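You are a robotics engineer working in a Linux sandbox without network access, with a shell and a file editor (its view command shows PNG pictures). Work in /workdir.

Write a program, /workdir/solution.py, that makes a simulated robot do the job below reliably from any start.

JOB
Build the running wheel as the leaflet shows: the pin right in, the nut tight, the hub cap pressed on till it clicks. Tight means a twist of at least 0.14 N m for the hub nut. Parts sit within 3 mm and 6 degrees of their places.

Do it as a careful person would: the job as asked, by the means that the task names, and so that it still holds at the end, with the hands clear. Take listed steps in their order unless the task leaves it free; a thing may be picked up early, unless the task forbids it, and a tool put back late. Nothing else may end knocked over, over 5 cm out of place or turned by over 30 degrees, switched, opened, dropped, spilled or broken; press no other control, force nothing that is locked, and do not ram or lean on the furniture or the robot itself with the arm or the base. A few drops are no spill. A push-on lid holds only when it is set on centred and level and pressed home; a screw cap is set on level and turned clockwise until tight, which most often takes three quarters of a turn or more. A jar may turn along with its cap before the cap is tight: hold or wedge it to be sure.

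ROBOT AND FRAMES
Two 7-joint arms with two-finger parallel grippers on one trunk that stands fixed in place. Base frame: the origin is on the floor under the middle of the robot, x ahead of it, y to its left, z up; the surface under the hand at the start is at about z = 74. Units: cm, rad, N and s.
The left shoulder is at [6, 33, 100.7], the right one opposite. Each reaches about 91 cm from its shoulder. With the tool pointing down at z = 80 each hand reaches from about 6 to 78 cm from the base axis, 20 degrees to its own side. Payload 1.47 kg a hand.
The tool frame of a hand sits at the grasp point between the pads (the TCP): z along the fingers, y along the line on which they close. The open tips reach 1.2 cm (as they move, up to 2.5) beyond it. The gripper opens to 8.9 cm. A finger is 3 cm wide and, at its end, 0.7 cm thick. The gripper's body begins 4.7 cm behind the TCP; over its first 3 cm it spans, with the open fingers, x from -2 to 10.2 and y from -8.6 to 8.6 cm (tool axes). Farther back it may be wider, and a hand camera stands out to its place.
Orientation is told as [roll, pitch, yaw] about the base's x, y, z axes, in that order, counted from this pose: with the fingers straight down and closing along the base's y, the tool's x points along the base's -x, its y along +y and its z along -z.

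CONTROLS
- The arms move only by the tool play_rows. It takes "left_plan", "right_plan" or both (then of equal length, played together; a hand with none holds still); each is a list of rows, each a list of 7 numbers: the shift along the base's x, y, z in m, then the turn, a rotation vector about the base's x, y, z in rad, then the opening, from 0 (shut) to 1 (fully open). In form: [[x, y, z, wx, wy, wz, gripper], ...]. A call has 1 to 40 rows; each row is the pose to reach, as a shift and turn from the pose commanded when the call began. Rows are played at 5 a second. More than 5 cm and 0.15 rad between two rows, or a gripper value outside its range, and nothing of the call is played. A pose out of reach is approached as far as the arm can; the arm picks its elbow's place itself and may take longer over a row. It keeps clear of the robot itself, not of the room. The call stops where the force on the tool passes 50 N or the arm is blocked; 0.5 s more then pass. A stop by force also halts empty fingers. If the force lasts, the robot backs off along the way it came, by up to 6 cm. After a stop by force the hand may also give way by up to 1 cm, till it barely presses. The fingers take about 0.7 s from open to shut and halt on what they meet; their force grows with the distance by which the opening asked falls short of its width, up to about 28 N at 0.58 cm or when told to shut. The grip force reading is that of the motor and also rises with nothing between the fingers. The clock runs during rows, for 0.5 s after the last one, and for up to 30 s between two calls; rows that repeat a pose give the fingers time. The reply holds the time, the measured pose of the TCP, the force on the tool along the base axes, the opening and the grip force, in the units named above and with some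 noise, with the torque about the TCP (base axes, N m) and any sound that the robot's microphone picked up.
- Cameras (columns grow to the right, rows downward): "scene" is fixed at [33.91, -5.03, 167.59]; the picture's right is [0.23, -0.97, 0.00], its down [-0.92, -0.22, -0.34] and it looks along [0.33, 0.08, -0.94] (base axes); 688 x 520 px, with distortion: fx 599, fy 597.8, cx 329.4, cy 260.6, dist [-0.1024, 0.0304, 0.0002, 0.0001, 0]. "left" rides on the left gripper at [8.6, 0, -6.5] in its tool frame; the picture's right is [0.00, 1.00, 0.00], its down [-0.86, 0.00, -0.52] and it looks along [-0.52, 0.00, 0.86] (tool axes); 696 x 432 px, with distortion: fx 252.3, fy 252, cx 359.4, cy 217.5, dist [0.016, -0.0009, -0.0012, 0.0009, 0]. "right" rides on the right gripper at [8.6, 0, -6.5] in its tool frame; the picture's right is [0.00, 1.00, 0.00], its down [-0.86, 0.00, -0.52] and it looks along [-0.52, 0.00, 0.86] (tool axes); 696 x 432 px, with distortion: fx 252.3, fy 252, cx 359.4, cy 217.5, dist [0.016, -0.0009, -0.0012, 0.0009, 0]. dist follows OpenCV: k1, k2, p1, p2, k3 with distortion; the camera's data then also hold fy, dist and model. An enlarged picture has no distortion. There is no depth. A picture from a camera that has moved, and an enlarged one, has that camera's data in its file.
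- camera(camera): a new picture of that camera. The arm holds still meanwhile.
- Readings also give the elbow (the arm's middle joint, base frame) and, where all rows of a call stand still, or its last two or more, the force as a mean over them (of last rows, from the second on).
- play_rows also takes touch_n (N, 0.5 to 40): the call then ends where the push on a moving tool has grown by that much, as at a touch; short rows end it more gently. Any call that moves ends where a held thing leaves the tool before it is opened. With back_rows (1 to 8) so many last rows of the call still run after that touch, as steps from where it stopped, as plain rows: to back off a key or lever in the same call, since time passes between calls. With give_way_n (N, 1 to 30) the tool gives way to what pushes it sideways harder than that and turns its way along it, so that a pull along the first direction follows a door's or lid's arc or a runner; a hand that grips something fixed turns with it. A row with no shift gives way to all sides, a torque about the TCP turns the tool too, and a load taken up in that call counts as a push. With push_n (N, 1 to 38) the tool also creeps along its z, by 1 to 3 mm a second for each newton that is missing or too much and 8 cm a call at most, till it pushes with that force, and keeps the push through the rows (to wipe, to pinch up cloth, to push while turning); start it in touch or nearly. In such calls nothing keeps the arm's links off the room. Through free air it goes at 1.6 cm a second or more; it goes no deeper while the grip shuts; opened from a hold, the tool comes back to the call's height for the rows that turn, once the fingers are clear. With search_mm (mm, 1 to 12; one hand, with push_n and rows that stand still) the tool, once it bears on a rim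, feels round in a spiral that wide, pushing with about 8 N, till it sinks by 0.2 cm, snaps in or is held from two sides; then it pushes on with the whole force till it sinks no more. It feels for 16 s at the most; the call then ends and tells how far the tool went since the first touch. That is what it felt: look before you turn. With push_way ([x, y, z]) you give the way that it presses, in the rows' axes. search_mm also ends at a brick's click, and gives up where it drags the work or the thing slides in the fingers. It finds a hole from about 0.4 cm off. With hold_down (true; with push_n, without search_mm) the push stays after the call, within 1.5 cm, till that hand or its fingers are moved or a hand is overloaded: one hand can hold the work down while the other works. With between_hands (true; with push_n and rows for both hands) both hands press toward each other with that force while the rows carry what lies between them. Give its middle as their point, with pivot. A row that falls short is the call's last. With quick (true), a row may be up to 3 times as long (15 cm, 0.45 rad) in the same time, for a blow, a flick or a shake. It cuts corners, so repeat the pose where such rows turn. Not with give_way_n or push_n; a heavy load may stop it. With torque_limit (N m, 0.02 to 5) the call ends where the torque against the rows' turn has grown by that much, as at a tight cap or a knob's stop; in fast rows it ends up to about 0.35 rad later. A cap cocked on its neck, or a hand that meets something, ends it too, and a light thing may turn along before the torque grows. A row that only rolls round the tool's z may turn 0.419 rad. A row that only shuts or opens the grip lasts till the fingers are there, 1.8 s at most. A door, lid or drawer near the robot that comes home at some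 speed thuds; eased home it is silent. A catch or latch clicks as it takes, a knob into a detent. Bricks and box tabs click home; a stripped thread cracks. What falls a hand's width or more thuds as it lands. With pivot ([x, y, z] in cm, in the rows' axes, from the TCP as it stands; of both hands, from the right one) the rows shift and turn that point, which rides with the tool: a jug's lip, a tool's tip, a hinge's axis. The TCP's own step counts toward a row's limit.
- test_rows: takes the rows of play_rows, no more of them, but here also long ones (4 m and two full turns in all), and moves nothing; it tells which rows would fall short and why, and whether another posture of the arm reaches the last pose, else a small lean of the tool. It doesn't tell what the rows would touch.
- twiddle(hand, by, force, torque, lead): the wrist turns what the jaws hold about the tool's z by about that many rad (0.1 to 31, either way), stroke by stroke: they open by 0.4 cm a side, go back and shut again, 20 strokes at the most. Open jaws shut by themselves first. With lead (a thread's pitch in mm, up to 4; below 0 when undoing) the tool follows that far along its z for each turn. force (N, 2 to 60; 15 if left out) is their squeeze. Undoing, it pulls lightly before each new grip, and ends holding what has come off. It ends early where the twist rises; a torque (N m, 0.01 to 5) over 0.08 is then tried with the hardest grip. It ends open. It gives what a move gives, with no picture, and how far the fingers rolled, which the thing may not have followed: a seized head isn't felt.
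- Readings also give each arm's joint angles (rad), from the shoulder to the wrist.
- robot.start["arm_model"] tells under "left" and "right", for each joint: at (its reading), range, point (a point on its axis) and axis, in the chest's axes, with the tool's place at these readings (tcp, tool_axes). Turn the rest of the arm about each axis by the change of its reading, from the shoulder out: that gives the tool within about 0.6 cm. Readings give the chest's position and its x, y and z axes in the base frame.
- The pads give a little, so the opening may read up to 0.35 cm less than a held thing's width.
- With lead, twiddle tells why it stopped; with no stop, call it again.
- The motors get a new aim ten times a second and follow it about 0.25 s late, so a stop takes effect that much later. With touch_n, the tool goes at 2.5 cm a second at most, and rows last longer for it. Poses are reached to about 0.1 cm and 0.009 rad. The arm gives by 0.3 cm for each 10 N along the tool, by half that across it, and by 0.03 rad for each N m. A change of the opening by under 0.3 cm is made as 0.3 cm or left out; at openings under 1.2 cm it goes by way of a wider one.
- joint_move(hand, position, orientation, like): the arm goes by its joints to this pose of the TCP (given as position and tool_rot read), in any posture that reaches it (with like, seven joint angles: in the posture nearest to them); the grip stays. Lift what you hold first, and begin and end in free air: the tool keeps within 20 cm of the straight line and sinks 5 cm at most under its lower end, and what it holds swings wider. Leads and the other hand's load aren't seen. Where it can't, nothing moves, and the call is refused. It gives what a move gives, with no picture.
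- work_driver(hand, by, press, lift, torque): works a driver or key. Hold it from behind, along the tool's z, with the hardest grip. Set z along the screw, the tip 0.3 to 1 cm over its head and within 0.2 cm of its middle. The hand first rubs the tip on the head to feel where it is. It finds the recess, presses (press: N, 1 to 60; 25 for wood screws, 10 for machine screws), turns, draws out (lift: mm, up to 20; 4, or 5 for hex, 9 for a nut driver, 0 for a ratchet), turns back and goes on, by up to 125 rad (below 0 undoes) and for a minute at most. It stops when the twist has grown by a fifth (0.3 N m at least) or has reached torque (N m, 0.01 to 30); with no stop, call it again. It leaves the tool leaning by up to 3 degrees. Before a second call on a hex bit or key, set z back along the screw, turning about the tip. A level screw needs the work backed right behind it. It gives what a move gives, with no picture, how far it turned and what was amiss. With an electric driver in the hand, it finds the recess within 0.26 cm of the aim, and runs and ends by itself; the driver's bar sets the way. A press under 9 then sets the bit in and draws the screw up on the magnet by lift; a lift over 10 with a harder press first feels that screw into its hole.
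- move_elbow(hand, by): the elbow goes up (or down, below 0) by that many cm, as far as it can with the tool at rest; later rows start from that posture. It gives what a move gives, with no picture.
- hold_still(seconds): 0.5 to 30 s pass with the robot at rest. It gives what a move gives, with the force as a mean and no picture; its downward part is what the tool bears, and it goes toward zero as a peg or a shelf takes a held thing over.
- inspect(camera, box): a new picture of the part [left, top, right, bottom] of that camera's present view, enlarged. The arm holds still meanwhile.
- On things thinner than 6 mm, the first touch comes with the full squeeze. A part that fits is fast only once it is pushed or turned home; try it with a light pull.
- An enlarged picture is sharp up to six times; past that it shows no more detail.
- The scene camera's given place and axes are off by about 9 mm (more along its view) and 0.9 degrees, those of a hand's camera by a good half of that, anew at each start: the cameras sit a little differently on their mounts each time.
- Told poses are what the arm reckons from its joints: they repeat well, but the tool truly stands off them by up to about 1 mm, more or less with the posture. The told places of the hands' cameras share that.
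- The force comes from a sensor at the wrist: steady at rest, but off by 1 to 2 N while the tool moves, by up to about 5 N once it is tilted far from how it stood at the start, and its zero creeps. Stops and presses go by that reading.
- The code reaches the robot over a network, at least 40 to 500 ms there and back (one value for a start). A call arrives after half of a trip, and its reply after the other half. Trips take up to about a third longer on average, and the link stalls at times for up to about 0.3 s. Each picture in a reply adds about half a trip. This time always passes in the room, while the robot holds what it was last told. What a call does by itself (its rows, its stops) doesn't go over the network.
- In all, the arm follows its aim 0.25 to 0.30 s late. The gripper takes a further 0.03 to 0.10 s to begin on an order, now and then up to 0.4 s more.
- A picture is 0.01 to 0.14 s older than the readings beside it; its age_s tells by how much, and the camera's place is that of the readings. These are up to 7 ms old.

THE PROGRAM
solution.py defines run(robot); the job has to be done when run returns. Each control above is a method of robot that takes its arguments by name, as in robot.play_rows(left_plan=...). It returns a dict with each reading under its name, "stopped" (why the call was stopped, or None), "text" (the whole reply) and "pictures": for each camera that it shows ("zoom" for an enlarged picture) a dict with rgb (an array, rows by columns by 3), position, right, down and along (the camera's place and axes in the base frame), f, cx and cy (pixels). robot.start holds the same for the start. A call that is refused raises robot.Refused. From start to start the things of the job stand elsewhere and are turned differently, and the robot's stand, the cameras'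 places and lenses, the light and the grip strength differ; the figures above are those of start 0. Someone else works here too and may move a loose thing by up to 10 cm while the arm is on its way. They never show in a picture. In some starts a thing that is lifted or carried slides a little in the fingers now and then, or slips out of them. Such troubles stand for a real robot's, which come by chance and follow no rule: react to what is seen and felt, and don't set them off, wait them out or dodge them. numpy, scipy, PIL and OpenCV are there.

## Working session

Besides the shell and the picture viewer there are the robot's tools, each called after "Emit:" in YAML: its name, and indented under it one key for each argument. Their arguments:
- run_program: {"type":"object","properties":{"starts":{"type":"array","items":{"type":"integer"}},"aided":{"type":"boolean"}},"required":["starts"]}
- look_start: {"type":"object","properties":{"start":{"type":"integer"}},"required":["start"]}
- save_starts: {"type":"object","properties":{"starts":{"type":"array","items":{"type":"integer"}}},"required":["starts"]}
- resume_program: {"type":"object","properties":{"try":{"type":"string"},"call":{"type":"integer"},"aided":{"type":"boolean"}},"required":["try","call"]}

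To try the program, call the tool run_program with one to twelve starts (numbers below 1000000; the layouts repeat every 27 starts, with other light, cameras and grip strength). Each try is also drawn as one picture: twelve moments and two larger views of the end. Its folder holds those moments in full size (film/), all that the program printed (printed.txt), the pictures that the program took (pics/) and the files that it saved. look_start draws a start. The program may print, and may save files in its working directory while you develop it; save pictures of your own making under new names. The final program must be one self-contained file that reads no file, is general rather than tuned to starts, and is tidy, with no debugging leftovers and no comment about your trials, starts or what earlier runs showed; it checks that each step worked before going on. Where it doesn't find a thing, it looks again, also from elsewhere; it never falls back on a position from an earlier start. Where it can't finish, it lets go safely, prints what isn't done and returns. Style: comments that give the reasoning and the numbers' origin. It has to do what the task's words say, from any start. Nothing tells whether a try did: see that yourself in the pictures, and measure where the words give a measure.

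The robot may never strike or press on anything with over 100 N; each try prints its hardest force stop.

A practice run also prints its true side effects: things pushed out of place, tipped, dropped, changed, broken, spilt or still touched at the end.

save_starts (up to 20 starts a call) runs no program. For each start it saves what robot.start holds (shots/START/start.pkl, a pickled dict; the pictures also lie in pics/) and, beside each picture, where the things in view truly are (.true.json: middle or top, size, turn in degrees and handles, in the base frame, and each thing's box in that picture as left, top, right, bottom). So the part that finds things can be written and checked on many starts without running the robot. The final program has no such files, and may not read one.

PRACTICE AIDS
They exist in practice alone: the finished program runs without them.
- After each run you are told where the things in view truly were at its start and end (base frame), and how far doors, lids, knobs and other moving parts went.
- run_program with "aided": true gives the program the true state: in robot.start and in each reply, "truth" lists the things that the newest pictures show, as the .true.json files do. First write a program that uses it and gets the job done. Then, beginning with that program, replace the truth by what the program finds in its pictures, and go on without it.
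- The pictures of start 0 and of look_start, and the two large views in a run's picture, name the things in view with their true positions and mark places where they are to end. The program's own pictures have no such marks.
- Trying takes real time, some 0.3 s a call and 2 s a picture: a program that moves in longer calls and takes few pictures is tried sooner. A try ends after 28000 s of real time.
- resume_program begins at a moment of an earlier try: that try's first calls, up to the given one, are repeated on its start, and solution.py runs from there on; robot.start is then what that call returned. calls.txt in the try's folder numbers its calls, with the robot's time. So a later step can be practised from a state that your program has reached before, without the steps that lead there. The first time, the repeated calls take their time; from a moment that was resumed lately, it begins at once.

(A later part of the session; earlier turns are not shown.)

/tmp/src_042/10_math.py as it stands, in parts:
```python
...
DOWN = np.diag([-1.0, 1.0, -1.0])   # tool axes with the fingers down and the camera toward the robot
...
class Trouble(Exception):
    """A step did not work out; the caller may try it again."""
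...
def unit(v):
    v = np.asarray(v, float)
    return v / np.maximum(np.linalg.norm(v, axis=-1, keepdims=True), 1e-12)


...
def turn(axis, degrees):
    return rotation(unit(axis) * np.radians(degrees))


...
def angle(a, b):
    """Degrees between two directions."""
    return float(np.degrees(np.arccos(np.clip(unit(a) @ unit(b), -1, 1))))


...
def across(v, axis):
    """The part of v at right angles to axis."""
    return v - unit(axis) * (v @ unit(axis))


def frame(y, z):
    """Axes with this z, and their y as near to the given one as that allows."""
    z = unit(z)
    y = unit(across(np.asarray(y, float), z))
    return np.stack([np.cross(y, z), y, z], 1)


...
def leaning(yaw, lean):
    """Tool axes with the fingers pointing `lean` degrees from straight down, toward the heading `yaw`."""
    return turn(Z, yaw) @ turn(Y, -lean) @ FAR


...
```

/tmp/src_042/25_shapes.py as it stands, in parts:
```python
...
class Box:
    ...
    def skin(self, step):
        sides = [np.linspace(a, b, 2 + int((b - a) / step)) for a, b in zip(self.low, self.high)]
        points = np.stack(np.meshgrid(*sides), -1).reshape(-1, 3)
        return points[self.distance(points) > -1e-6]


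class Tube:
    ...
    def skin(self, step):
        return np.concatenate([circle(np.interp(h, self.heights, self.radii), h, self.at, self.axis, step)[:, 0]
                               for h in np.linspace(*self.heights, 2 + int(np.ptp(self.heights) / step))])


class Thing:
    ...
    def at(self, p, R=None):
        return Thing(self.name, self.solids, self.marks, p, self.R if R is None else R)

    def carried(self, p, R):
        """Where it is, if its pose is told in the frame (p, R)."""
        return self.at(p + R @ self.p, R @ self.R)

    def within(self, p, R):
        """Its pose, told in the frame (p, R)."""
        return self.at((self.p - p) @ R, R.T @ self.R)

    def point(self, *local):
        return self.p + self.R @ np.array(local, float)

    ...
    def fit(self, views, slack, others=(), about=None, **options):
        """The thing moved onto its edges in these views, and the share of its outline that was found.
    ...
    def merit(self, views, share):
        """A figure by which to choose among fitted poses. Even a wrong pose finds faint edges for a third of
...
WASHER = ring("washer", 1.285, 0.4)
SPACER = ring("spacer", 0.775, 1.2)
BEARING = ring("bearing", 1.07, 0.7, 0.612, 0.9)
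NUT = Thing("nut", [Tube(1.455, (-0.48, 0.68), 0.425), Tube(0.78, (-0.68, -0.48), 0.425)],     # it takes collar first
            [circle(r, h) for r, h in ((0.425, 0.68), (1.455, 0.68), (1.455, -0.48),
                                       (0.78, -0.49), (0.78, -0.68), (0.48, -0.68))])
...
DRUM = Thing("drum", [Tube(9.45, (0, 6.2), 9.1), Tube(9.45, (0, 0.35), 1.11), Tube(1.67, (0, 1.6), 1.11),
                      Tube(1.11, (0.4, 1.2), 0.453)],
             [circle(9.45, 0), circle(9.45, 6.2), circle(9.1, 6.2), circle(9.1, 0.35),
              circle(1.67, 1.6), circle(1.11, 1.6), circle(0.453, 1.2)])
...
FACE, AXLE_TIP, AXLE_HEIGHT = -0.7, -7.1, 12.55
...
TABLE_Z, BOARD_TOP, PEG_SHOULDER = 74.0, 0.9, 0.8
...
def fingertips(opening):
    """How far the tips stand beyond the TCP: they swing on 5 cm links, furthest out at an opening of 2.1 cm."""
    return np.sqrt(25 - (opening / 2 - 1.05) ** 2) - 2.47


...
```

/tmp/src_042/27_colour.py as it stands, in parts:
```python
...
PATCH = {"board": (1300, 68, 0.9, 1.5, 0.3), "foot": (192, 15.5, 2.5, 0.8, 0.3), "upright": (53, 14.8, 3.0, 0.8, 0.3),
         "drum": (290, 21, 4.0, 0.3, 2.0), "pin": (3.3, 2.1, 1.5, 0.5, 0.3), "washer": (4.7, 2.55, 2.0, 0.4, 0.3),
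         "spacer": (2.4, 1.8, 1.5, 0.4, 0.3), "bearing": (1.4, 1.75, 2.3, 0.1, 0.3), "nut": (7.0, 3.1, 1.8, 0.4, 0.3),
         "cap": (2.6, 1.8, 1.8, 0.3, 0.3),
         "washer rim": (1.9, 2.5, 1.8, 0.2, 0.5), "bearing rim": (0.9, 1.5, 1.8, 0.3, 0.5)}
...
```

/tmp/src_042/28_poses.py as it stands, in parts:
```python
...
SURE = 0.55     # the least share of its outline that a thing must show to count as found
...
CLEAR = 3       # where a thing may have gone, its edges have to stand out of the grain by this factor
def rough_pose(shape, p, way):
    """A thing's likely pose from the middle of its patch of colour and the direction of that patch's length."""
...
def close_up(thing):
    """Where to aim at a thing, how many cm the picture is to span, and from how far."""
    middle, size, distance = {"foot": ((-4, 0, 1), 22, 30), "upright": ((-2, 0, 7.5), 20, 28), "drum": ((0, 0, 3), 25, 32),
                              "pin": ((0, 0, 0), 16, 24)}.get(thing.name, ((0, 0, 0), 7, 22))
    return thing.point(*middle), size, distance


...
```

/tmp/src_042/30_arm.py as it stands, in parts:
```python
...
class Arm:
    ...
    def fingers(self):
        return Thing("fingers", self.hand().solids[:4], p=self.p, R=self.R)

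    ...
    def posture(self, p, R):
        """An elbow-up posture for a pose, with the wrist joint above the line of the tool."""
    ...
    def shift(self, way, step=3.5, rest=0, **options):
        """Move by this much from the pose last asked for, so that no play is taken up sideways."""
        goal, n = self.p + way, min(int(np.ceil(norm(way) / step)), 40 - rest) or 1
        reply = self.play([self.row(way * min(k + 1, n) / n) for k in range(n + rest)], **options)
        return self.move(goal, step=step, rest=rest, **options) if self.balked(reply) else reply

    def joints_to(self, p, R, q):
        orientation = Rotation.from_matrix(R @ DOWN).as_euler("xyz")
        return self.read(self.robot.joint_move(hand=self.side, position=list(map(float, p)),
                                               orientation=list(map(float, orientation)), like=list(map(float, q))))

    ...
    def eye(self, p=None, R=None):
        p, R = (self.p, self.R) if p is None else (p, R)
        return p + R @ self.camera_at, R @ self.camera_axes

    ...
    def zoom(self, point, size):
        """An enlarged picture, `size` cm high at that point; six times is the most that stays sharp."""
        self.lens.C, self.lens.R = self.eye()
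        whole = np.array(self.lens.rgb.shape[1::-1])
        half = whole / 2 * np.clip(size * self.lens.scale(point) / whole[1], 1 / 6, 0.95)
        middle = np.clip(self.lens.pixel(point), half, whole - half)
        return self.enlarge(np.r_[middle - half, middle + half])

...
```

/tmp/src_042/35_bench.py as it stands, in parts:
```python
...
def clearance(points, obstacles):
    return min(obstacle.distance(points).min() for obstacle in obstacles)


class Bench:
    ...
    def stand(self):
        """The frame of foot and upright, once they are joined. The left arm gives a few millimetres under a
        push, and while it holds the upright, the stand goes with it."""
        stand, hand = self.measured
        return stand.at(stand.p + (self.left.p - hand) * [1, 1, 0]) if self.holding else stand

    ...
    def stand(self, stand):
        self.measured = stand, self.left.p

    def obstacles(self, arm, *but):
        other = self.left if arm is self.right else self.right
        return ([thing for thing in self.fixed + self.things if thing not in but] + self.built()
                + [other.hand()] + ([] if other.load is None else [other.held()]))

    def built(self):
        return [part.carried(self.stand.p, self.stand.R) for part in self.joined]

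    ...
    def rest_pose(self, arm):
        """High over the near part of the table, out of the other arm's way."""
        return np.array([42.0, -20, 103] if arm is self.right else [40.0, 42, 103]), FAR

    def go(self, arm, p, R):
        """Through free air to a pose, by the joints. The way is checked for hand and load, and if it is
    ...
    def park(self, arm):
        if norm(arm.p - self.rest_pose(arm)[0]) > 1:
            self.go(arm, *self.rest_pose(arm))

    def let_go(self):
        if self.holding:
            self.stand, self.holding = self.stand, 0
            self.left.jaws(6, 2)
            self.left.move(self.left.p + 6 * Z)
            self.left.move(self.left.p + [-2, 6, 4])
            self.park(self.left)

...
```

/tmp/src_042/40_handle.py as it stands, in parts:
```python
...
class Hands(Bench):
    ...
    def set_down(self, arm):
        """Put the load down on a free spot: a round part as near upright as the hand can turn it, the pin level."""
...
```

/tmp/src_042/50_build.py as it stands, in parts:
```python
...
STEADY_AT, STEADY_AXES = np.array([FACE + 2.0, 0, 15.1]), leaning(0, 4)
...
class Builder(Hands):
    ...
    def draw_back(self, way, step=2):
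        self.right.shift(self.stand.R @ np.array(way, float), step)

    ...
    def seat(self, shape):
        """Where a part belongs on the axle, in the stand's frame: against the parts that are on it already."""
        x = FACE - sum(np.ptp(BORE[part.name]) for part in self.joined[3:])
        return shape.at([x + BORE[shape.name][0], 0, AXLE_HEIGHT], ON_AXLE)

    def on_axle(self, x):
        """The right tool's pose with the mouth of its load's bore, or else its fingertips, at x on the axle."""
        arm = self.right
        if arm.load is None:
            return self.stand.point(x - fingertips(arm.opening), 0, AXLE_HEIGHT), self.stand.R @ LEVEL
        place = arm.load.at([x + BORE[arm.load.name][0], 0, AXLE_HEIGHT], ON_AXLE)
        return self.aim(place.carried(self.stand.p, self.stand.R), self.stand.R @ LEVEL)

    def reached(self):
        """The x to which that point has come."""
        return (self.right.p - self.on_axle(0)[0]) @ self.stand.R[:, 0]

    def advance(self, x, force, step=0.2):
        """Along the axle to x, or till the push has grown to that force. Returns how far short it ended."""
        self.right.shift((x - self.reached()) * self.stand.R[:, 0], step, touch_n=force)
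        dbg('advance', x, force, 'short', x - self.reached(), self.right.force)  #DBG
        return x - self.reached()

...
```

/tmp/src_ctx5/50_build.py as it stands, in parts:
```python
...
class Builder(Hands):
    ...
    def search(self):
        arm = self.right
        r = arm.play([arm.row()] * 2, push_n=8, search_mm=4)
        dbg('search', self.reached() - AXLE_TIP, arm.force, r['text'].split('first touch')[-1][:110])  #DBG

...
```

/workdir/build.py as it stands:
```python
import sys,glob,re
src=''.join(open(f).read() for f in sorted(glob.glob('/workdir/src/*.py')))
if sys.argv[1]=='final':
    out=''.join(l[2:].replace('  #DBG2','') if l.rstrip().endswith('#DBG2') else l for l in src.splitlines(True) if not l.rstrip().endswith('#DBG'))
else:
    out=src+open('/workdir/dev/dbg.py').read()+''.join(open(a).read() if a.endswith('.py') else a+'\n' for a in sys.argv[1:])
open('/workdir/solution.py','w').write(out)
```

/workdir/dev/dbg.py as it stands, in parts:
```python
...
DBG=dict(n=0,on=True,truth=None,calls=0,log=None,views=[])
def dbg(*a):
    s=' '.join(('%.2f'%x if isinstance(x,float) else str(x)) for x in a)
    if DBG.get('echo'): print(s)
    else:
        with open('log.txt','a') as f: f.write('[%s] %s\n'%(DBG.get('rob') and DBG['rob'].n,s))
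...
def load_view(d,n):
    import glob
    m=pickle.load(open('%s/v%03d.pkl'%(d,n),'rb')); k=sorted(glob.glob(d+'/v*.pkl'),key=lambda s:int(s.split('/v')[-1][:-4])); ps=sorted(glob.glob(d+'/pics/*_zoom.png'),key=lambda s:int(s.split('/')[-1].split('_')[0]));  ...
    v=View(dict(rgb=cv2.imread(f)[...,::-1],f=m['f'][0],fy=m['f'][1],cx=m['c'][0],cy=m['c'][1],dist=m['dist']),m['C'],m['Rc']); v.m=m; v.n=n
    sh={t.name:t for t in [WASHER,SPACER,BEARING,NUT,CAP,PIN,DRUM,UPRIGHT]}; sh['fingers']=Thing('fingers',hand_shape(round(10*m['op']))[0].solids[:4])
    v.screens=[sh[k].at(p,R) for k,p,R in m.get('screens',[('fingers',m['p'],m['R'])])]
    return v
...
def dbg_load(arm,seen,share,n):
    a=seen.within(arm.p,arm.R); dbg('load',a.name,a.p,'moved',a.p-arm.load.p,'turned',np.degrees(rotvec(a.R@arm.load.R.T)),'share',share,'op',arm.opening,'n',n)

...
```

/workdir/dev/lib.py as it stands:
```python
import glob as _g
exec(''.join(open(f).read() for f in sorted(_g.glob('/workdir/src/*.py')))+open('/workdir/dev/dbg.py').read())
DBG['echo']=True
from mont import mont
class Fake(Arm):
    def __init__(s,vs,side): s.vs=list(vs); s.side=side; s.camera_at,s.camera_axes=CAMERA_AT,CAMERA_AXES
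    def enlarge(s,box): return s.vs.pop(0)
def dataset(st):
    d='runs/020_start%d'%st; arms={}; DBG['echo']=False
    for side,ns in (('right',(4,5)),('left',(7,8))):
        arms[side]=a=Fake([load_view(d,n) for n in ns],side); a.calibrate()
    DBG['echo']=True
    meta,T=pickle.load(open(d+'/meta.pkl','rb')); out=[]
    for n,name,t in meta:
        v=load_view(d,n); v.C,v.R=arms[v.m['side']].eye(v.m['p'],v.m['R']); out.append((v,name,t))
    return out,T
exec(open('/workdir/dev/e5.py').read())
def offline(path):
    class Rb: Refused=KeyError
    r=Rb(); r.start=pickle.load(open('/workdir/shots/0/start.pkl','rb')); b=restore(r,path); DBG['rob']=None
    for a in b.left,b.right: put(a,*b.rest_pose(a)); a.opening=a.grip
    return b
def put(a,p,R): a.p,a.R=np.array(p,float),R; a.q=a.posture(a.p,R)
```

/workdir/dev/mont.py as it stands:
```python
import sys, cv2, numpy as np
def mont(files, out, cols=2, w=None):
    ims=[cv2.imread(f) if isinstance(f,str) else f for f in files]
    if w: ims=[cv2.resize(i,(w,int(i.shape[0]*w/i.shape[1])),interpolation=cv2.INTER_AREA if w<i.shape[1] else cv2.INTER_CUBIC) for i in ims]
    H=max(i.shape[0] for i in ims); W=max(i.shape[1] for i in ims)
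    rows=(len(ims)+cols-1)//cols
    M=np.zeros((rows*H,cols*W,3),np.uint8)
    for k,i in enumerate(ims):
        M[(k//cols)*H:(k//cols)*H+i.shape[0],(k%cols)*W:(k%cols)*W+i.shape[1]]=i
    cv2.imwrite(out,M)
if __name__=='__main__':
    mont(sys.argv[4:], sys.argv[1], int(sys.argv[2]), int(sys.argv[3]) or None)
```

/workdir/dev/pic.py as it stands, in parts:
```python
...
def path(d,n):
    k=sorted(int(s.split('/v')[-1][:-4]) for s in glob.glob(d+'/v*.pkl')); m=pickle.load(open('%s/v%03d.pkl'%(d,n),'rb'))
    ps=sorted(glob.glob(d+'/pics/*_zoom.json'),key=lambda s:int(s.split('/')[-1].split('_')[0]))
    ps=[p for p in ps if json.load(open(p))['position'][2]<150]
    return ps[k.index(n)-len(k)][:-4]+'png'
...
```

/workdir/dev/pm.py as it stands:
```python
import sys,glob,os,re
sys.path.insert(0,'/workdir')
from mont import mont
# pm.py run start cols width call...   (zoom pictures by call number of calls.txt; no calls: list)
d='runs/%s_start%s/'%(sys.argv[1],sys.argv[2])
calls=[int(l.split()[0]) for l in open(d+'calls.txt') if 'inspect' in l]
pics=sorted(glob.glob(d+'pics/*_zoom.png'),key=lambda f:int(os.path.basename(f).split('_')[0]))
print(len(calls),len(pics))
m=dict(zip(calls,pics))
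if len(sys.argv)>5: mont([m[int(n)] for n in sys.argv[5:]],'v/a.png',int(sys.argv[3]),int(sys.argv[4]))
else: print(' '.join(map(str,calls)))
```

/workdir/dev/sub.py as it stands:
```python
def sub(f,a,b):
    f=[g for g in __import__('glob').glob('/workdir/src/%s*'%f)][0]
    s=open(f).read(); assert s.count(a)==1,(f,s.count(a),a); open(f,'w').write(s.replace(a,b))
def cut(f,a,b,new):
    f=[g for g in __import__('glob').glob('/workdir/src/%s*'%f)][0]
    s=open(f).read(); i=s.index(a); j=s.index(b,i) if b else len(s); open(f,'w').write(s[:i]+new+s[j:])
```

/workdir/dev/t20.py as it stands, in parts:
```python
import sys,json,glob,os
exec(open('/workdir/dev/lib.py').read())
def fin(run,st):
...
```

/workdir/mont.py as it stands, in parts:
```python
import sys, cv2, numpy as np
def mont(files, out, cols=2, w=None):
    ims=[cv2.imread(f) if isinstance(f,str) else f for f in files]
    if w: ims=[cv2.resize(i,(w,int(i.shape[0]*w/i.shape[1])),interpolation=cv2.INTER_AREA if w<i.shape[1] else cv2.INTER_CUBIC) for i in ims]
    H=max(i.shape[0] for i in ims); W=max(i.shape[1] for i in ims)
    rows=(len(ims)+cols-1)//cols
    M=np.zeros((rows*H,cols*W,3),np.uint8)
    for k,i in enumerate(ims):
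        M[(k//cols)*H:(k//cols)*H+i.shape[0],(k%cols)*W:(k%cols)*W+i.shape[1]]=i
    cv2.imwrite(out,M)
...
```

```bash
cd /workdir && cat runs/042_start8107/printed.txt; python3 - <<'E'
import pickle,glob,numpy as np
np.set_printoptions(precision=2,suppress=True,linewidth=200)
for f in sorted(glob.glob('shots/*/start.pkl'),key=lambda s:int(s.split('/')[1])):
    s=pickle.load(open(f,'rb')); print(f.split('/')[1],np.array(s['left_position']).round(),np.array(s['right_position']).round(),np.array(s['right_joint angles']),np.array(s['right_tool_rot']))
E
```

```text
Stopped: it found no way there; nothing moved. Not done: the upright in the foot; the pin right in; the washer on the axle; the spacer on the axle; the bearing on the axle; the drum on the axle; the bearing on the axle; the washer on the axle; the nut tight; the hub cap clicked on.
0 [ 43.  18. 105.] [ 52. -30. 100.] [ 1.47 -0.26 -1.29  2.01 -0.27  1.21 -2.86] [ 0. -0.  0.]
1 [ 44.  15. 104.] [ 41. -21. 107.] [ 0.97 -0.42 -0.52  2.11 -0.21  1.41 -2.61] [0. 0. 0.]
2 [ 45.  12. 105.] [ 42. -19. 102.] [ 1.1  -0.4  -0.63  2.2  -0.24  1.28 -2.56] [0. 0. 0.]
3 [ 38.  11. 109.] [ 48. -27. 100.] [ 0.64 -0.18 -0.46  2.13 -0.09  1.18 -2.93] [0. 0. 0.]
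4 [ 50.   8. 109.] [ 41. -22. 107.] [ 1.36 -0.61 -0.78  2.11 -0.42  1.5  -2.43] [-0.  0.  0.]
5 [ 37.  11. 108.] [ 44. -31. 101.] [-1.14 -0.67  0.94  2.22  0.54  1.39  2.71] [-0.  0.  0.]
6 [ 43.  17. 103.] [ 41. -22. 105.] [ 0.35 -0.39 -0.03  2.19 -0.01  1.34 -2.81] [ 0.  0. -0.]
7 [ 38.   9. 106.] [ 37. -27. 107.] [ 0.92 -0.66 -0.52  2.24 -0.31  1.49 -2.63] [0. 0. 0.]
8 [ 37.  12. 110.] [ 39. -25. 109.] [ 0.69 -0.52 -0.35  2.15 -0.17  1.48 -2.73] [0. 0. 0.]
9 [ 38.   8. 106.] [ 41. -21. 105.] [ 0.96 -0.42 -0.52  2.16 -0.21  1.35 -2.62] [ 0. -0.  0.]
10 [ 43.  17. 102.] [ 42. -19. 105.] [ 1.01 -0.36 -0.54  2.11 -0.19  1.35 -2.6 ] [ 0. -0.  0.]
11 [ 37.  13. 109.] [ 43. -18. 106.] [ 0.7  -0.29 -0.26  2.06 -0.08  1.36 -2.68] [0. 0. 0.]
12 [ 42.  19. 104.] [ 42. -18. 104.] [ 0.62 -0.3  -0.21  2.12 -0.07  1.32 -2.7 ] [0. 0. 0.]
13 [ 45.  12. 101.] [ 46. -24. 102.] [ 1.21 -0.34 -0.86  2.12 -0.27  1.27 -2.68] [ 0.  0. -0.]
14 [ 47.  13. 105.] [ 43. -31. 101.] [-1.15 -0.68  0.94  2.24  0.55  1.38  2.7 ] [0. 0. 0.]
15 [ 44.  15. 102.] [ 40. -23. 108.] [ 0.87 -0.47 -0.45  2.12 -0.2   1.45 -2.66] [ 0. -0.  0.]
16 [ 38.  11. 110.] [ 42. -20. 108.] [ 1.05 -0.4  -0.56  2.05 -0.21  1.44 -2.59] [0. 0. 0.]
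17 [ 38.   9. 110.] [ 40. -24. 109.] [ 0.82 -0.49 -0.42  2.1  -0.19  1.49 -2.68] [0. 0. 0.]
18 [ 42.  19. 107.] [ 43. -16. 107.] [ 0.85 -0.26 -0.37  2.   -0.1   1.39 -2.64] [0. 0. 0.]
19 [45.  9. 99.] [ 41. -22. 105.] [ 0.95 -0.45 -0.52  2.18 -0.22  1.36 -2.62] [-0.  0.  0.]
20 [ 45.  10. 105.] [ 40. -24. 104.] [ 1.14 -0.6  -0.66  2.23 -0.36  1.41 -2.52] [-0. -0.  0.]
21 [51. 22. 99.] [ 42. -19. 105.] [ 0.6  -0.31 -0.2   2.11 -0.06  1.34 -2.71] [0. 0. 0.]
22 [ 45.  12. 105.] [ 36. -16. 110.] [ 0.9  -0.49 -0.29  2.1  -0.13  1.51 -2.49] [0. 0. 0.]
23 [ 44.  13. 100.] [ 41. -22. 106.] [ 0.35 -0.39 -0.04  2.17 -0.02  1.36 -2.82] [0. 0. 0.]
24 [ 44.  14. 104.] [ 39. -25. 108.] [ 0.7  -0.52 -0.35  2.17 -0.17  1.47 -2.73] [-0.  0.  0.]
25 [ 43.  18. 105.] [ 41. -21. 105.] [ 0.96 -0.44 -0.52  2.16 -0.21  1.37 -2.62] [0. 0. 0.]
26 [ 45.   9. 105.] [ 40. -24. 105.] [ 0.78 -0.5  -0.41  2.23 -0.2   1.38 -2.69] [ 0. -0.  0.]
27 [ 44.  14. 100.] [ 45. -30. 100.] [-1.19 -0.65  1.03  2.2   0.56  1.35  2.74] [ 0.  0. -0.]
32 [ 37.  13. 108.] [ 45. -27. 104.] [ 0.94 -0.37 -0.68  2.12 -0.24  1.32 -2.78] [0. 0. 0.]
41 [ 38.   7. 108.] [ 45. -26. 102.] [ 1.05 -0.39 -0.75  2.15 -0.27  1.29 -2.72] [ 0.    0.   -0.01]
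42 [45. 13. 99.] [ 43. -18. 105.] [ 0.97 -0.32 -0.5   2.09 -0.15  1.34 -2.61] [-0.  0.  0.]
43 [ 45.  10. 102.] [ 48. -30. 100.] [ 1.1  -0.34 -0.93  2.13 -0.29  1.23 -2.84] [0. 0. 0.]
53 [ 45.  11. 105.] [ 45. -29. 104.] [ 0.83 -0.37 -0.61  2.12 -0.22  1.33 -2.84] [-0.  0.  0.]
1001 [ 43.  16. 101.] [ 41. -22. 103.] [ 0.94 -0.45 -0.52  2.23 -0.23  1.32 -2.62] [0. 0. 0.]
1002 [ 37.  12. 109.] [ 43. -18. 101.] [ 0.62 -0.28 -0.21  2.2  -0.06  1.21 -2.7 ] [-0.  0.  0.]
1003 [ 46.   8. 105.] [ 43. -24. 110.] [ 1.51 -0.64 -0.9   1.95 -0.49  1.62 -2.44] [ 0.  0. -0.]
1004 [ 45.  10. 103.] [ 42. -20. 102.] [ 0.94 -0.39 -0.51  2.22 -0.19  1.27 -2.62] [ 0. -0.  0.]
1005 [ 43.  16. 100.] [ 43. -18. 100.] [ 0.73 -0.27 -0.3   2.21 -0.09  1.19 -2.67] [ 0. -0.  0.]
1006 [ 46.   8. 105.] [ 42. -33. 104.] [-0.93 -0.58  0.71  2.21  0.37  1.41  2.77] [0. 0. 0.]
1007 [ 37.  13. 108.] [ 42. -20. 107.] [ 1.07 -0.43 -0.59  2.1  -0.24  1.41 -2.58] [0. 0. 0.]
1008 [ 44.  16. 106.] [ 40. -23. 109.] [ 0.9  -0.48 -0.47  2.08 -0.21  1.49 -2.65] [ 0. -0.  0.]
1009 [ 38.  11. 108.] [ 42. -19. 109.] [ 1.04 -0.36 -0.54  2.   -0.18  1.45 -2.6 ] [0. 0. 0.]
1010 [ 43.  17. 100.] [ 41. -22. 108.] [ 0.36 -0.39 -0.04  2.11 -0.01  1.41 -2.81] [ 0. -0. -0.]
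1011 [ 45.  24. 103.] [ 41. -22. 108.] [ 0.35 -0.39 -0.04  2.11 -0.02  1.42 -2.82] [0. 0. 0.]
1012 [ 43.  16. 106.] [ 40. -23. 105.] [ 0.83 -0.48 -0.44  2.21 -0.2   1.38 -2.67] [ 0.  0. -0.]
1013 [ 44.  14. 103.] [ 40. -24. 106.] [ 0.76 -0.48 -0.38  2.19 -0.18  1.41 -2.7 ] [0. 0. 0.]
1014 [ 43.  16. 106.] [ 42. -20. 106.] [ 1.04 -0.4  -0.56  2.1  -0.21  1.39 -2.59] [0. 0. 0.]
8107 [ 46.   5. 100.] [ 42. -34. 104.] [-1.05 -0.65  0.78  2.21  0.45  1.45  2.7 ] [ 0. -0.  0.]
```

```bash
cd /workdir
cat > /tmp/ed.py <<'E'
import sys; sys.path.insert(0,'dev')
from sub import sub
sub('35','''        for arm, y in (self.right, -10), (self.left, 25):
            # The arms begin with their elbows out, close to the wall; this posture has them upright.
            for x in 45, 40, 50:
                p = np.array([x, y, 100.0])
                arm.joints_to(p, DOWN, arm.posture(p, DOWN))
''','''        for arm, y in (self.left, 25), (self.right, -10):       # the left hand may stand in the right one's way
            # The arms begin with their elbows out, close to the wall; this posture has them upright.
            for p in np.array([(45.0, y, 100), (40, y, 104), (50, y, 106)]):
                try:
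                    arm.joints_to(p, DOWN, arm.posture(p, DOWN))
                except self.robot.Refused:
                    continue
''')
sub('35','''                raise Trouble("the %s camera does not show its own fingers clearly" % arm.side)''',
 '''                raise Trouble("the %s camera could not be calibrated" % arm.side)''')
sub('25','''# Where each part's bore begins and ends on its z; the drum's runs through the web between its bearing pockets.
BORE = {"washer": (-0.2, 0.2), "spacer": (-0.6, 0.6), "bearing": (-0.35, 0.35), "drum": (0.4, 1.2),''',
'''# Where each part's bore begins and ends on its z; the drum's is the distance that it keeps between the bearings.
BORE = {"washer": (-0.2, 0.2), "spacer": (-0.6, 0.6), "bearing": (-0.35, 0.35), "drum": (0.5, 1.1),''')
E
python3 /tmp/ed.py; cat dev/sub.py; grep -h "nut home\|nut short" runs/03[6-9]*/log.txt runs/04[01]*/log.txt | awk '{printf "%s:%s ",$3,$4}'; echo; grep -h "\] cap \|\] nose\|\] press" runs/037*/log.txt | cut -c1-110 | head -30
cat > dev/t22.py <<'E'
import sys; sys.path.insert(0,'/workdir/dev'); sys.path.insert(0,'/workdir')
import lib; from lib import *
lib.dbg=lambda *a:None
rng=np.random.default_rng(0)
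for f in sorted(_g.glob('/workdir/runs/037_start*/s_cap10.pkl')) if 0 else sorted(lib._g.glob('/workdir/runs/037_start*/s_cap10.pkl')):
    b=offline(f); h=b.measured[1]; st=b.measured[0]; put(b.left,h,st.R@STEADY_AXES); b.left.opening=3.5
    b.leg=lambda arm,p,R,q: True
    out=''; t0=time.time()
    for k in range(14):
        p=np.array([rng.uniform(44,62),rng.uniform(-24,12),84.5]); R=leaning(rng.uniform(-110,70),0)
        put(b.right,p,R); b.right.opening=1.8
        if b.right.q is None or clearance(p+b.right.skin()@R.T,b.obstacles(b.right))<.3: out+='.'; continue
        pp,RR=b.on_axle(AXLE_TIP-7)
        try: b.go(b.right,pp-3*Z,RR); out+='+'
        except Trouble as t: out+=' X%s '%p.round()
    place=st.point(*STEADY_AT)+[0,1,10]
    print(f[-22:],st.p.round(),out,[b.left.posture(place,st.R@leaning(0,l)) is not None for l in (4,12,20)],'%.0f'%(time.time()-t0),flush=True)
E
python3 dev/t22.py
```

```text
def sub(f,a,b):
    f=[g for g in __import__('glob').glob('/workdir/src/%s*'%f)][0]
    s=open(f).read(); assert s.count(a)==1,(f,s.count(a),a); open(f,'w').write(s.replace(a,b))
def cut(f,a,b,new):
    f=[g for g in __import__('glob').glob('/workdir/src/%s*'%f)][0]
    s=open(f).read(); i=s.index(a); j=s.index(b,i) if b else len(s); open(f,'w').write(s[:i]+new+s[j:])
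home:0.54 home:-0.12 home:0.54 home:-0.14 home:0.55 home:-0.12 home:0.56 home:-0.13 home:0.52 home:-0.12 home:0.54 home:-0.11 short:0.55 home:-0.10 short:0.55 home:-0.13 short:0.53 home:-0.12 short:0.51 home:-0.10 short:0.57 home:-0.14 short:0.53 home:-0.11 short:0.53 home:-0.13 short:0.51 home:-0.14 short:0.56 home:-0.13 short:0.54 home:-0.14 short:0.53 home:-0.13 short:0.52 home:-0.11 short:0.54 home:-0.12 short:0.54 home:-0.12 short:0.52 home:-0.10 short:0.51 home:-0.11 short:0.53 home:-0.11 short:0.54 home:-0.11 short:0.55 home:-0.13 short:0.55 home:-0.08 short:0.51 home:-0.14 short:0.54 home:-0.13 
[678] cap 12 0.91 [-9.85 -2.61  1.91] [69.88  9.45 90.83] [5.71 0.47 4.88] 0
[680] cap 18 0.96 [-16.5   -4.06   4.63] [70.01  9.56 90.82] [9.39 0.7  5.  ] 0
[682] cap 24 1.08 [-21.8   -5.51   6.46] [70.23  9.64 90.86] [13.28  0.93  5.44] 0
[690] nose -0.06
[691] press 18 0.11 [-14.94  -5.04   5.26] [70.02  9.67 90.8 ] [8.61 1.64 5.15] 0
[693] press 24 0.19 [-21.99  -7.08   7.94] [70.19  9.77 90.8 ] [12.34  1.9   5.09] 0
[695] press 28 0.28 [-26.58  -8.02   9.85] [70.34  9.84 90.81] [15.53  2.31  5.26] 1
[675] cap 12 0.88 [-11.81  -3.27   5.1 ] [69.69  4.39 90.82] [4.65 0.41 5.56] 0
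[677] cap 18 0.99 [-18.38  -5.48   8.07] [69.82  4.46 90.85] [8.35 0.45 5.29] 1
[686] cap 12 0.94 [-10.3   -0.44   0.87] [72.06 14.47 90.83] [5.38 0.01 5.23] 0
[688] cap 18 0.94 [-17.04  -2.69   3.34] [72.24 14.57 90.82] [9.12 0.76 4.88] 0
[690] cap 24 1.17 [-21.8   -3.46   4.89] [72.36 14.61 90.83] [13.03  0.61  5.31] 0
[697] nose -0.02
[698] press 18 0.10 [-15.34  -3.32   3.96] [72.2  14.64 90.82] [8.24 1.18 5.15] 0
[700] press 24 0.17 [-23.11  -5.27   6.71] [72.42 14.73 90.82] [13.02  1.64  5.07] 0
[702] press 28 0.29 [-27.68  -6.1    8.38] [72.49 14.79 90.85] [16.41  1.78  5.43] 1
[661] cap 12 0.83 [-9.59 -1.32  2.24] [71.03  4.51 90.88] [ 5.51 -0.08  5.62] 0
[663] cap 18 0.89 [-15.7   -2.9    4.34] [71.16  4.59 90.87] [ 9.04 -0.11  5.26] 0
[665] cap 24 1.01 [-20.6   -3.85   6.07] [71.36  4.67 90.89] [12.59  0.35  5.39] 0
[672] nose 0.00
[673] press 18 0.02 [-14.4   -3.05   5.18] [71.21  4.66 90.86] [8.49 0.65 5.52] 0
[675] press 24 0.11 [-21.6   -4.41   7.89] [71.37  4.73 90.88] [12.48  0.74  5.36] 0
[677] press 28 0.18 [-25.67  -5.05   9.81] [71.51  4.8  90.86] [14.92  1.09  5.44] 1
[665] cap 12 0.78 [-10.13  -2.6    3.26] [69.91  9.38 90.77] [4.12 0.19 5.32] 0
[667] cap 18 0.88 [-17.06  -4.04   6.09] [70.    9.49 90.77] [8.25 0.59 5.27] 0
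[669] cap 24 1.11 [-21.79  -5.57   8.11] [70.18  9.61 90.78] [11.85  0.41  5.22] 1
[736] cap 12 0.89 [-10.71  -3.77   3.69] [72.1  14.51 90.83] [ 5.41 -0.38  5.05] 0
[738] cap 18 0.90 [-17.33  -6.43   6.49] [72.31 14.6  90.84] [9.68 0.25 5.32] 0
[740] cap 24 1.22 [-21.92  -7.8    8.77] [72.48 14.69 90.88] [13.46  0.91  5.38] 1
[738] cap 12 0.87 [-9.84 -3.14  2.72] [69.93  9.49 90.89] [5.05 0.   5.15] 0
_start2700/s_cap10.pkl [68.  9. 76.] ++..+++++.+..+ [True, True, True] 3
_start2704/s_cap10.pkl [68.  4. 76.] ++++++++++++.. [False, True, True] 4
_start2706/s_cap10.pkl [71. 15. 76.] .+..++.+++++++ [True, True, True] 4
_start2707/s_cap10.pkl [70.  4. 76.] ++.+.++.++++.+ [False, True, True] 3
_start2708/s_cap10.pkl [69.  9. 76.] .+..+.++++.+.+ [True, True, True] 3
_start2711/s_cap10.pkl [71. 14. 76.] +++.+++++++.++ [True, True, True] 4
_start2714/s_cap10.pkl [68. 10. 76.] .+.+++.....+++ [True, True, True] 2
_start2715/s_cap10.pkl [69.  9. 76.] +....+++++++++ [True, True, True] 4
_start2722/s_cap10.pkl [72.  9. 76.] .+.+++++.+++++ [False, True, True] 4
_start2725/s_cap10.pkl [72. 10. 76.] ++.+..+++++ X[57. 11. 84.] .. [False, True, True] 3
_start2726/s_cap10.pkl [72.  9. 76.] ++++.+++.+ X[57.  6. 84.] ++. [False, True, True] 4
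```

```bash
cd /workdir && cat > /tmp/ed.py <<'E'
import sys; sys.path.insert(0,'dev')
from sub import sub, cut
cut('40','    def check_load(self, arm, view=None):','    def free_spots',
'''    def sight_load(self, arm, view=None):
        """See how the load sits in the fingers now; False if it is not made out. The pads fix it across them,
        but it may have slid along them or turned about the line between them. One picture hardly tells how
        far away it is, so a slide is taken to be either downhill or along the fingers."""
        held, pads = arm.held(), arm.p + (fingertips(arm.opening) - 0.5) * arm.R[:, 2]
        # Where to aim, the picture's size, the longest slide looked for, and the slack at right angles to it.
        middle, size, longest, aside = {"upright": ((-2, 0, 7), 17, 5, 0.2), "pin": ((0, 0, -3), 9, 1.4, 0.1),
                                        "drum": ((0, 0, 1.6), 20, 1, 0.03)}.get(held.name, ((0, 0, 0), 4.5, 1.2, 0.02))
        view, fits = view or arm.zoom(held.point(*middle), size), []
        if arm.opening < 0.2:
            self.lost(arm)
        ways = [arm.R[:, 2]] * (angle(arm.R[:, 2], -Z) > 20) + [-Z]
        slides = itertools.product((0, 4, -4, 9, -9, 16, -16), ways, [longest / 2 + 0.4])
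        for tilt, way, slide in [(0, -Z, 0), *slides]:
            axes = frame(arm.R[:, 1], across(way, arm.R[:, 1]))
            start = held.within(pads, np.eye(3)).carried(pads + max(slide - 0.8, 0) * axes[:, 2], turn(arm.R[:, 1], tilt))
            seen, share = start.fit([view], [aside, 0.03, 0.1 + slide, 0.3, 4, 0.3], self.built()[1:2], about=pads,
                                    axes=axes, sweep=[0, 0, slide] if slide else None)
            # Unmoved is likelier, and a small part's tilt shows too little to be believed lightly.
            share += 0.05 * (not slide) - 0.05 / size * angle(seen.R[:, 2], held.R[:, 2])
            fits.append((seen.merit([view], share), share, seen))
            _, share, seen = max(fits, key=lambda fit: fit[0])
            if share > 0.8 and way[2] == -1:
                break
        dbg_load(arm, seen, share, len(fits))  #DBG
        if share > SURE:
            arm.load = seen.within(arm.p, arm.R)
        return share > SURE

    def check_load(self, arm, view=None):
        if not self.sight_load(arm, view):
            name = arm.load.name
            self.set_down(arm)
            raise Trouble("the %s sat badly in the fingers" % name)

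    def fallen(self, thing):
        """What has fallen is looked for first below the place where it was."""
        place = close_up(thing)[0] * [1, 1, 0] + (TABLE_Z + PATCH[thing.name][2]) * Z
        self.things.insert(0, rough_pose(thing, place, unit(across(thing.R[:, 2], Z) + 1e-3 * X)))
        raise Trouble("the %s has fallen" % thing.name)

    def lost(self, arm):
        thing, arm.load = arm.held(), None
        self.fallen(thing)

''')
sub('35','''        for stops in [], [up], [over], [up, over], [rest], [up, rest], [rest, over], [up, rest, over]:
            joints''','''        back = (arm.p - 7 * X, arm.R, arm.posture(arm.p - 7 * X, arm.R))
        for stops in ([], [up], [over], [up, over], [rest], [up, rest], [rest, over], [up, rest, over],
                      [back], [back, over], [back, rest], [back, rest, over]):
            joints''')
E
python3 /tmp/ed.py; sed -i 's/for k in range(14):/for k in range(30):/; s/rng.uniform(44,62),rng.uniform(-24,12),84.5/st.p[0]-rng.uniform(13,22),st.p[1]+rng.uniform(-12,8),rng.uniform(81,86)/; s/rng.uniform(-110,70),0)/rng.uniform(-110,70),rng.choice([0,0,10,30]))/' dev/t22.py; python3 dev/t22.py
```

```text
_start2700/s_cap10.pkl [68.  9. 76.] +++.+++.++++..++++.+++++...+++ [True, True, True] 8
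_start2704/s_cap10.pkl [68.  4. 76.] +++++++++++..++...+.++ X[55.  4. 82.] +..+.++ [False, True, True] 8
_start2706/s_cap10.pkl [71. 15. 76.] +++++++.....+...++.++..++...++ [True, True, True] 6
_start2707/s_cap10.pkl [70.  4. 76.] ++++.++..++++++.+......+++.++. [False, True, True] 5
_start2708/s_cap10.pkl [69.  9. 76.] +.+++...++++++....++.++++..+.. [True, True, True] 6
_start2711/s_cap10.pkl [71. 14. 76.] ++.++++++..+.++..++.+.++++..+. [True, True, True] 7
_start2714/s_cap10.pkl [68. 10. 76.] ..+++.+.++..++.+++.++++.++++.+ [True, True, True] 6
_start2715/s_cap10.pkl [69.  9. 76.] .++++.++++++++.....+..+++.+.++ [True, True, True] 6
_start2722/s_cap10.pkl [72.  9. 76.] +.+.+.++++.+++....+.+.++++..++ [False, True, True] 7
_start2725/s_cap10.pkl [72. 10. 76.] +.++..++.+++.+++++....+...++.+ [False, True, True] 5
_start2726/s_cap10.pkl [72.  9. 76.] +.++.+++++++++++++.+++++..++++ [False, True, True] 8
```

```bash
cd /workdir && cat > /tmp/ed.py <<'E'
import sys; sys.path.insert(0,'dev')
from sub import sub, cut
cut('35','        up, over, rest = [','            joints = [arm.q]','''        up, back, over, rest = [(*pose, arm.posture(*pose)) for pose in (
            (arm.p + 8 * Z - 4 * X, arm.R), (arm.p - 7 * X, arm.R), (p + 8 * Z - 4 * X, R), self.rest_pose(arm))]
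        for stops in ([], [up], [over], [up, over], [rest], [up, rest], [rest, over], [up, rest, over],
                      [back], [back, over], [back, rest], [back, rest, over]):
''')
sub('35','tight it is bent upward, or led by way of','tight it is bent upward or back, or led by way of')
sub('50','''            self.go(self.left, self.stand.point(*STEADY_AT) + above, self.stand.R @ STEADY_AXES)
''','''            p, turns = self.stand.point(*STEADY_AT) + above, [self.stand.R @ leaning(0, more) for more in (4, 12, 20)]
            self.go(self.left, p, next((R for R in turns if self.left.posture(p, R) is not None), turns[-1]))
''')
sub('50','''        above = [0, 1, 10] if any''','''        # The fingers have to pass over the drum, and so high up the hand may have to lean more to reach.
        above = [0, 1, 10] if any''')
sub('50','''        for remedy in remedies:
            if self.reached() < AXLE_TIP + depth and arm.opening > 0.2:
                remedy()
                dbg('remedy', self.reached() - AXLE_TIP, arm.force)  #DBG
        if self.reached() < AXLE_TIP + depth or arm.opening < 0.2:
''','''        seen = True
        for remedy in remedies:
            if self.reached() < AXLE_TIP + depth and arm.opening > 0.2 and seen:
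                remedy()
                dbg('remedy', self.reached() - AXLE_TIP, arm.force)  #DBG
                # The hand also gets on where the part slides back or flips over in the fingers. A bearing is
                # not pulled back on a doubt, since it may sit faster on the axle than between the pads.
                seen = self.sight_load(arm) or shape is BEARING
        if self.reached() < AXLE_TIP + depth or arm.opening < 0.2 or not seen:
''')
sub('50','''        self.draw_back([AXLE_TIP - 8 - self.reached(), 0, 0], 1.5)
        if short > 0.45:        # less than that the nut draws up
            raise Trouble("the %s stands %.0f mm short of its seat" % (self.joined[-1].name, 10 * short))
''','''        self.draw_back([AXLE_TIP - 8 - self.reached(), 0, 0], 1.5)
        *others, part = self.built()
        if short > 0.4:         # less than that the nut draws up
            raise Trouble("the %s stands %.0f mm short of its seat" % (part.name, 10 * short))
        seat_test(self)  #DBG
        if short < -0.1:        # too deep: without it the fingers would get at least 2 mm further
            view = self.right.zoom(*close_up(part)[:2])
            if part.fit([view], [0.15, 0.08, 0.08, 0, 0, 0], others[1:], axes=self.stand.R, reaches=(6, 4, 3))[1] < SURE:
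                self.joined.pop()
                self.fallen(part.at(part.p - 5 * self.stand.R[:, 0]))
''')
E
python3 /tmp/ed.py; cat >> dev/e5.py <<'E'
def seat_test(b):
    *others,part=b.built(); view=b.right.zoom(*close_up(part)[:2]); f=lambda t,o:t.fit([view],[0.15,0.08,0.08,0,0,0],o,axes=b.stand.R,reaches=(6,4,3))[1]
    nxt=(WASHER,SPACER,BEARING,DRUM,BEARING,WASHER,NUT)[len(b.joined)-3]
    dbg('SEAT',part.name,f(part,others[1:]),'absent',nxt.name,f(b.seat(nxt).carried(b.stand.p,b.stand.R),others[1:]+[part]))
E
cat > dev/t23.py <<'E'
import sys; sys.path.insert(0,'/workdir/dev'); sys.path.insert(0,'/workdir')
import lib,re; from lib import *
lib.dbg=lambda *a:None
for d in sorted(lib._g.glob('/workdir/runs/037_start*')):
    out=[]
    for nm,nxt in (('washer3',WASHER),('spacer4',SPACER),('bearing5',BEARING),('drum6',DRUM),('bearing7',BEARING),('washer8',WASHER),('nut9',NUT)):
        f=d+'/s_%s.pkl'%nm
        if not os.path.exists(f) or nm=='drum6': out.append('   --    '); continue
        n=pickle.load(open(f,'rb'))['n']; b=offline(f); b.holding=0; J=b.joined; b.joined=J[:3]
        for t in J[3:]: b.joined.append(b.seat(t))
        vs=sorted(int(g.split('/v')[-1][:-4]) for g in lib._g.glob(d+'/v*.pkl')); v=load_view(d,[k for k in vs if k<=n][-2])
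        g=lambda t,o:t.fit([v],[0.15,0.08,0.08,0,0,0],o,axes=b.stand.R,reaches=(6,4,3))[1]
        *others,part=b.built()
        out.append('%.2f/%.2f'%(g(part,others[1:]) if nm not in('washer3','bearing7') else 0,g(b.seat(nxt).carried(b.stand.p,b.stand.R),b.built()[1:])))
    print(d[-4:],' '.join(out),flush=True)
E
python3 dev/t23.py
```

```text
2700 0.00/0.44 0.74/0.42 0.88/0.52    --     0.00/0.63 0.55/0.52 0.74/0.61
2704 0.00/0.44 0.88/0.48 0.80/0.63    --     0.00/0.72 0.90/0.49 0.97/0.61
2706 0.00/0.50 0.85/0.36 0.78/0.55    --     0.00/0.52 0.91/0.45 0.96/0.44
2707 0.00/0.63 0.82/0.67 0.83/0.63    --     0.00/0.83 0.87/0.64 0.95/0.72
2708 0.00/0.71 0.83/0.73 0.83/0.75    --     0.00/0.75 0.90/0.72 0.93/0.62
2711 0.00/0.49 0.84/0.59 0.83/0.55    --     0.00/0.66 0.88/0.55 0.88/0.52
2714 0.00/0.67 0.96/0.61 0.90/0.71    --     0.00/0.73 0.88/0.75 0.93/0.72
2715 0.00/0.61 0.86/0.62 0.89/0.68    --     0.00/0.71 0.85/0.69 0.94/0.60
2720    --        --        --        --        --        --        --    
2722 0.00/0.46 0.87/0.45 0.79/0.57    --     0.00/0.65 0.84/0.49 0.99/0.65
2725 0.00/0.68 0.86/0.66 0.90/0.61    --     0.00/0.72 0.85/0.57 0.92/0.71
2726 0.00/0.75 0.83/0.67 0.83/0.75    --     0.00/0.82 0.88/0.72 0.91/0.67
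```

```bash
cd /workdir && for c in 3 6; do sed "s/reaches=(6,4,3))/reaches=(6,4,3),clear=$c)/" dev/t23.py > /tmp/t23_$c.py; python3 /tmp/t23_$c.py > /tmp/o$c & done; wait; cat /tmp/o3; echo; cat /tmp/o6
```

```text
2700 0.00/0.25 0.74/0.19 0.88/0.39    --     0.00/0.56 0.55/0.40 0.74/0.47
2704 0.00/0.39 0.88/0.44 0.80/0.55    --     0.00/0.63 0.90/0.42 0.97/0.47
2706 0.00/0.36 0.85/0.23 0.78/0.48    --     0.00/0.48 0.91/0.44 0.96/0.43
2707 0.00/0.23 0.82/0.15 0.83/0.41    --     0.00/0.58 0.87/0.27 0.95/0.33
2708 0.00/0.24 0.83/0.35 0.83/0.48    --     0.00/0.51 0.90/0.30 0.93/0.19
2711 0.00/0.44 0.84/0.58 0.83/0.53    --     0.00/0.57 0.88/0.45 0.88/0.40
2714 0.00/0.13 0.96/0.28 0.90/0.55    --     0.00/0.55 0.88/0.33 0.93/0.37
2715 0.00/0.27 0.86/0.29 0.89/0.55    --     0.00/0.52 0.85/0.36 0.94/0.33
2720    --        --        --        --        --        --        --    
2722 0.00/0.46 0.87/0.45 0.79/0.56    --     0.00/0.61 0.84/0.33 0.99/0.49
2725 0.00/0.27 0.86/0.26 0.90/0.36    --     0.00/0.53 0.85/0.20 0.92/0.33
2726 0.00/0.21 0.83/0.21 0.83/0.52    --     0.00/0.55 0.88/0.28 0.91/0.35

2700 0.00/0.12 0.74/0.09 0.88/0.22    --     0.00/0.44 0.55/0.22 0.61/0.28
2704 0.00/0.16 0.88/0.16 0.80/0.39    --     0.00/0.49 0.90/0.27 0.97/0.27
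2706 0.00/0.17 0.85/0.11 0.78/0.31    --     0.00/0.42 0.91/0.34 0.96/0.31
2707 0.00/0.11 0.82/0.05 0.83/0.23    --     0.00/0.42 0.87/0.20 0.95/0.21
2708 0.00/0.08 0.83/0.12 0.83/0.29    --     0.00/0.31 0.90/0.26 0.93/0.13
2711 0.00/0.19 0.84/0.21 0.83/0.33    --     0.00/0.45 0.88/0.33 0.88/0.29
2714 0.00/0.06 0.96/0.05 0.90/0.34    --     0.00/0.35 0.88/0.27 0.93/0.27
2715 0.00/0.14 0.86/0.09 0.89/0.38    --     0.00/0.39 0.85/0.26 0.94/0.22
2720    --        --        --        --        --        --        --    
2722 0.00/0.24 0.87/0.15 0.79/0.33    --     0.00/0.50 0.84/0.25 0.99/0.28
2725 0.00/0.11 0.86/0.12 0.90/0.23    --     0.00/0.42 0.85/0.17 0.92/0.22
2726 0.00/0.08 0.83/0.09 0.83/0.27    --     0.00/0.38 0.88/0.27 0.91/0.25
```

```bash
cd /workdir && cat > /tmp/ed.py <<'E'
import sys; sys.path.insert(0,'dev')
from sub import sub, cut
sub('50','''            view = self.right.zoom(*close_up(part)[:2])
            if part.fit([view], [0.15, 0.08, 0.08, 0, 0, 0], others[1:], axes=self.stand.R, reaches=(6, 4, 3))[1] < SURE:
''','''            _, share = part.fit([self.right.zoom(*close_up(part)[:2])], [0.15, 0.08, 0.08, 0, 0, 0], others[1:],
                                axes=self.stand.R, reaches=(6, 4, 3), clear=2 * CLEAR)
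            if share < SURE:
''')
sub('50','''        self.advance(AXLE_TIP + depth + 0.5, 4)
''','''        miss_test(self, shape)  #DBG
        self.advance(AXLE_TIP + depth + 0.5, 4)
''')
sub('50','seen = self.sight_load(arm) or','seen = self.sight_load(arm, clear=CLEAR) or')
sub('40','def sight_load(self, arm, view=None):','def sight_load(self, arm, view=None, clear=0):')
sub('40','axes=axes, sweep=[0, 0, slide] if slide else None)','axes=axes, sweep=[0, 0, slide] if slide else None, clear=clear)')
E
python3 /tmp/ed.py; sed -i 's/axes=b.stand.R,reaches=(6,4,3))\[1\]/axes=b.stand.R,reaches=(6,4,3),clear=6)[1]/' dev/e5.py; cat >> dev/e5.py <<'E'
def start_no():
    m=re.search(r'start(\d+)',os.getcwd()); return int(m.group(1)) if m else 0
def miss_test(b,shape):
    d=DBG.get('miss',{}).get(start_no()); key=('missed',len(b.joined))
    if d and key not in DBG:
        DBG[key]=1; rng=np.random.default_rng(start_no()*20+len(b.joined)); a=rng.uniform(0,2*np.pi)
        if d>.3: a=rng.choice([1,-1])*np.pi/2+rng.uniform(-.5,.5)
        if shape is DRUM: d=min(d,.3)
        b.right.shift(b.stand.R@[0,d*np.cos(a),d*np.sin(a)]); dbg('FORCED MISS',shape.name,d*np.cos(a),d*np.sin(a))
E
cat > dev/e11.py <<'E'
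DBG['miss']={5404:.25,5422:.25,5401:.25,5407:.45,5425:.45,5410:.45,5412:.7,5419:.7,5423:.7}
_sn=Builder.start_nut
def _start_nut(b):
    if start_no() in (5404,5422,5407,5425,5401) and 'regrip' not in DBG:
        DBG['regrip']=1; dbg('FORCED LET GO'); b.park(b.right); b.let_go()
    _sn(b)
Builder.start_nut=_start_nut
E
grep -n "getcwd" dev/e9.py dev/e10.py | head -3; python3 build.py dev/e5.py dev/e11.py && python3 -c "import solution"
```

```text
dev/e9.py:5:ST=os.getcwd()[-4:]
dev/e10.py:1:ST=os.getcwd()[-4:]
```

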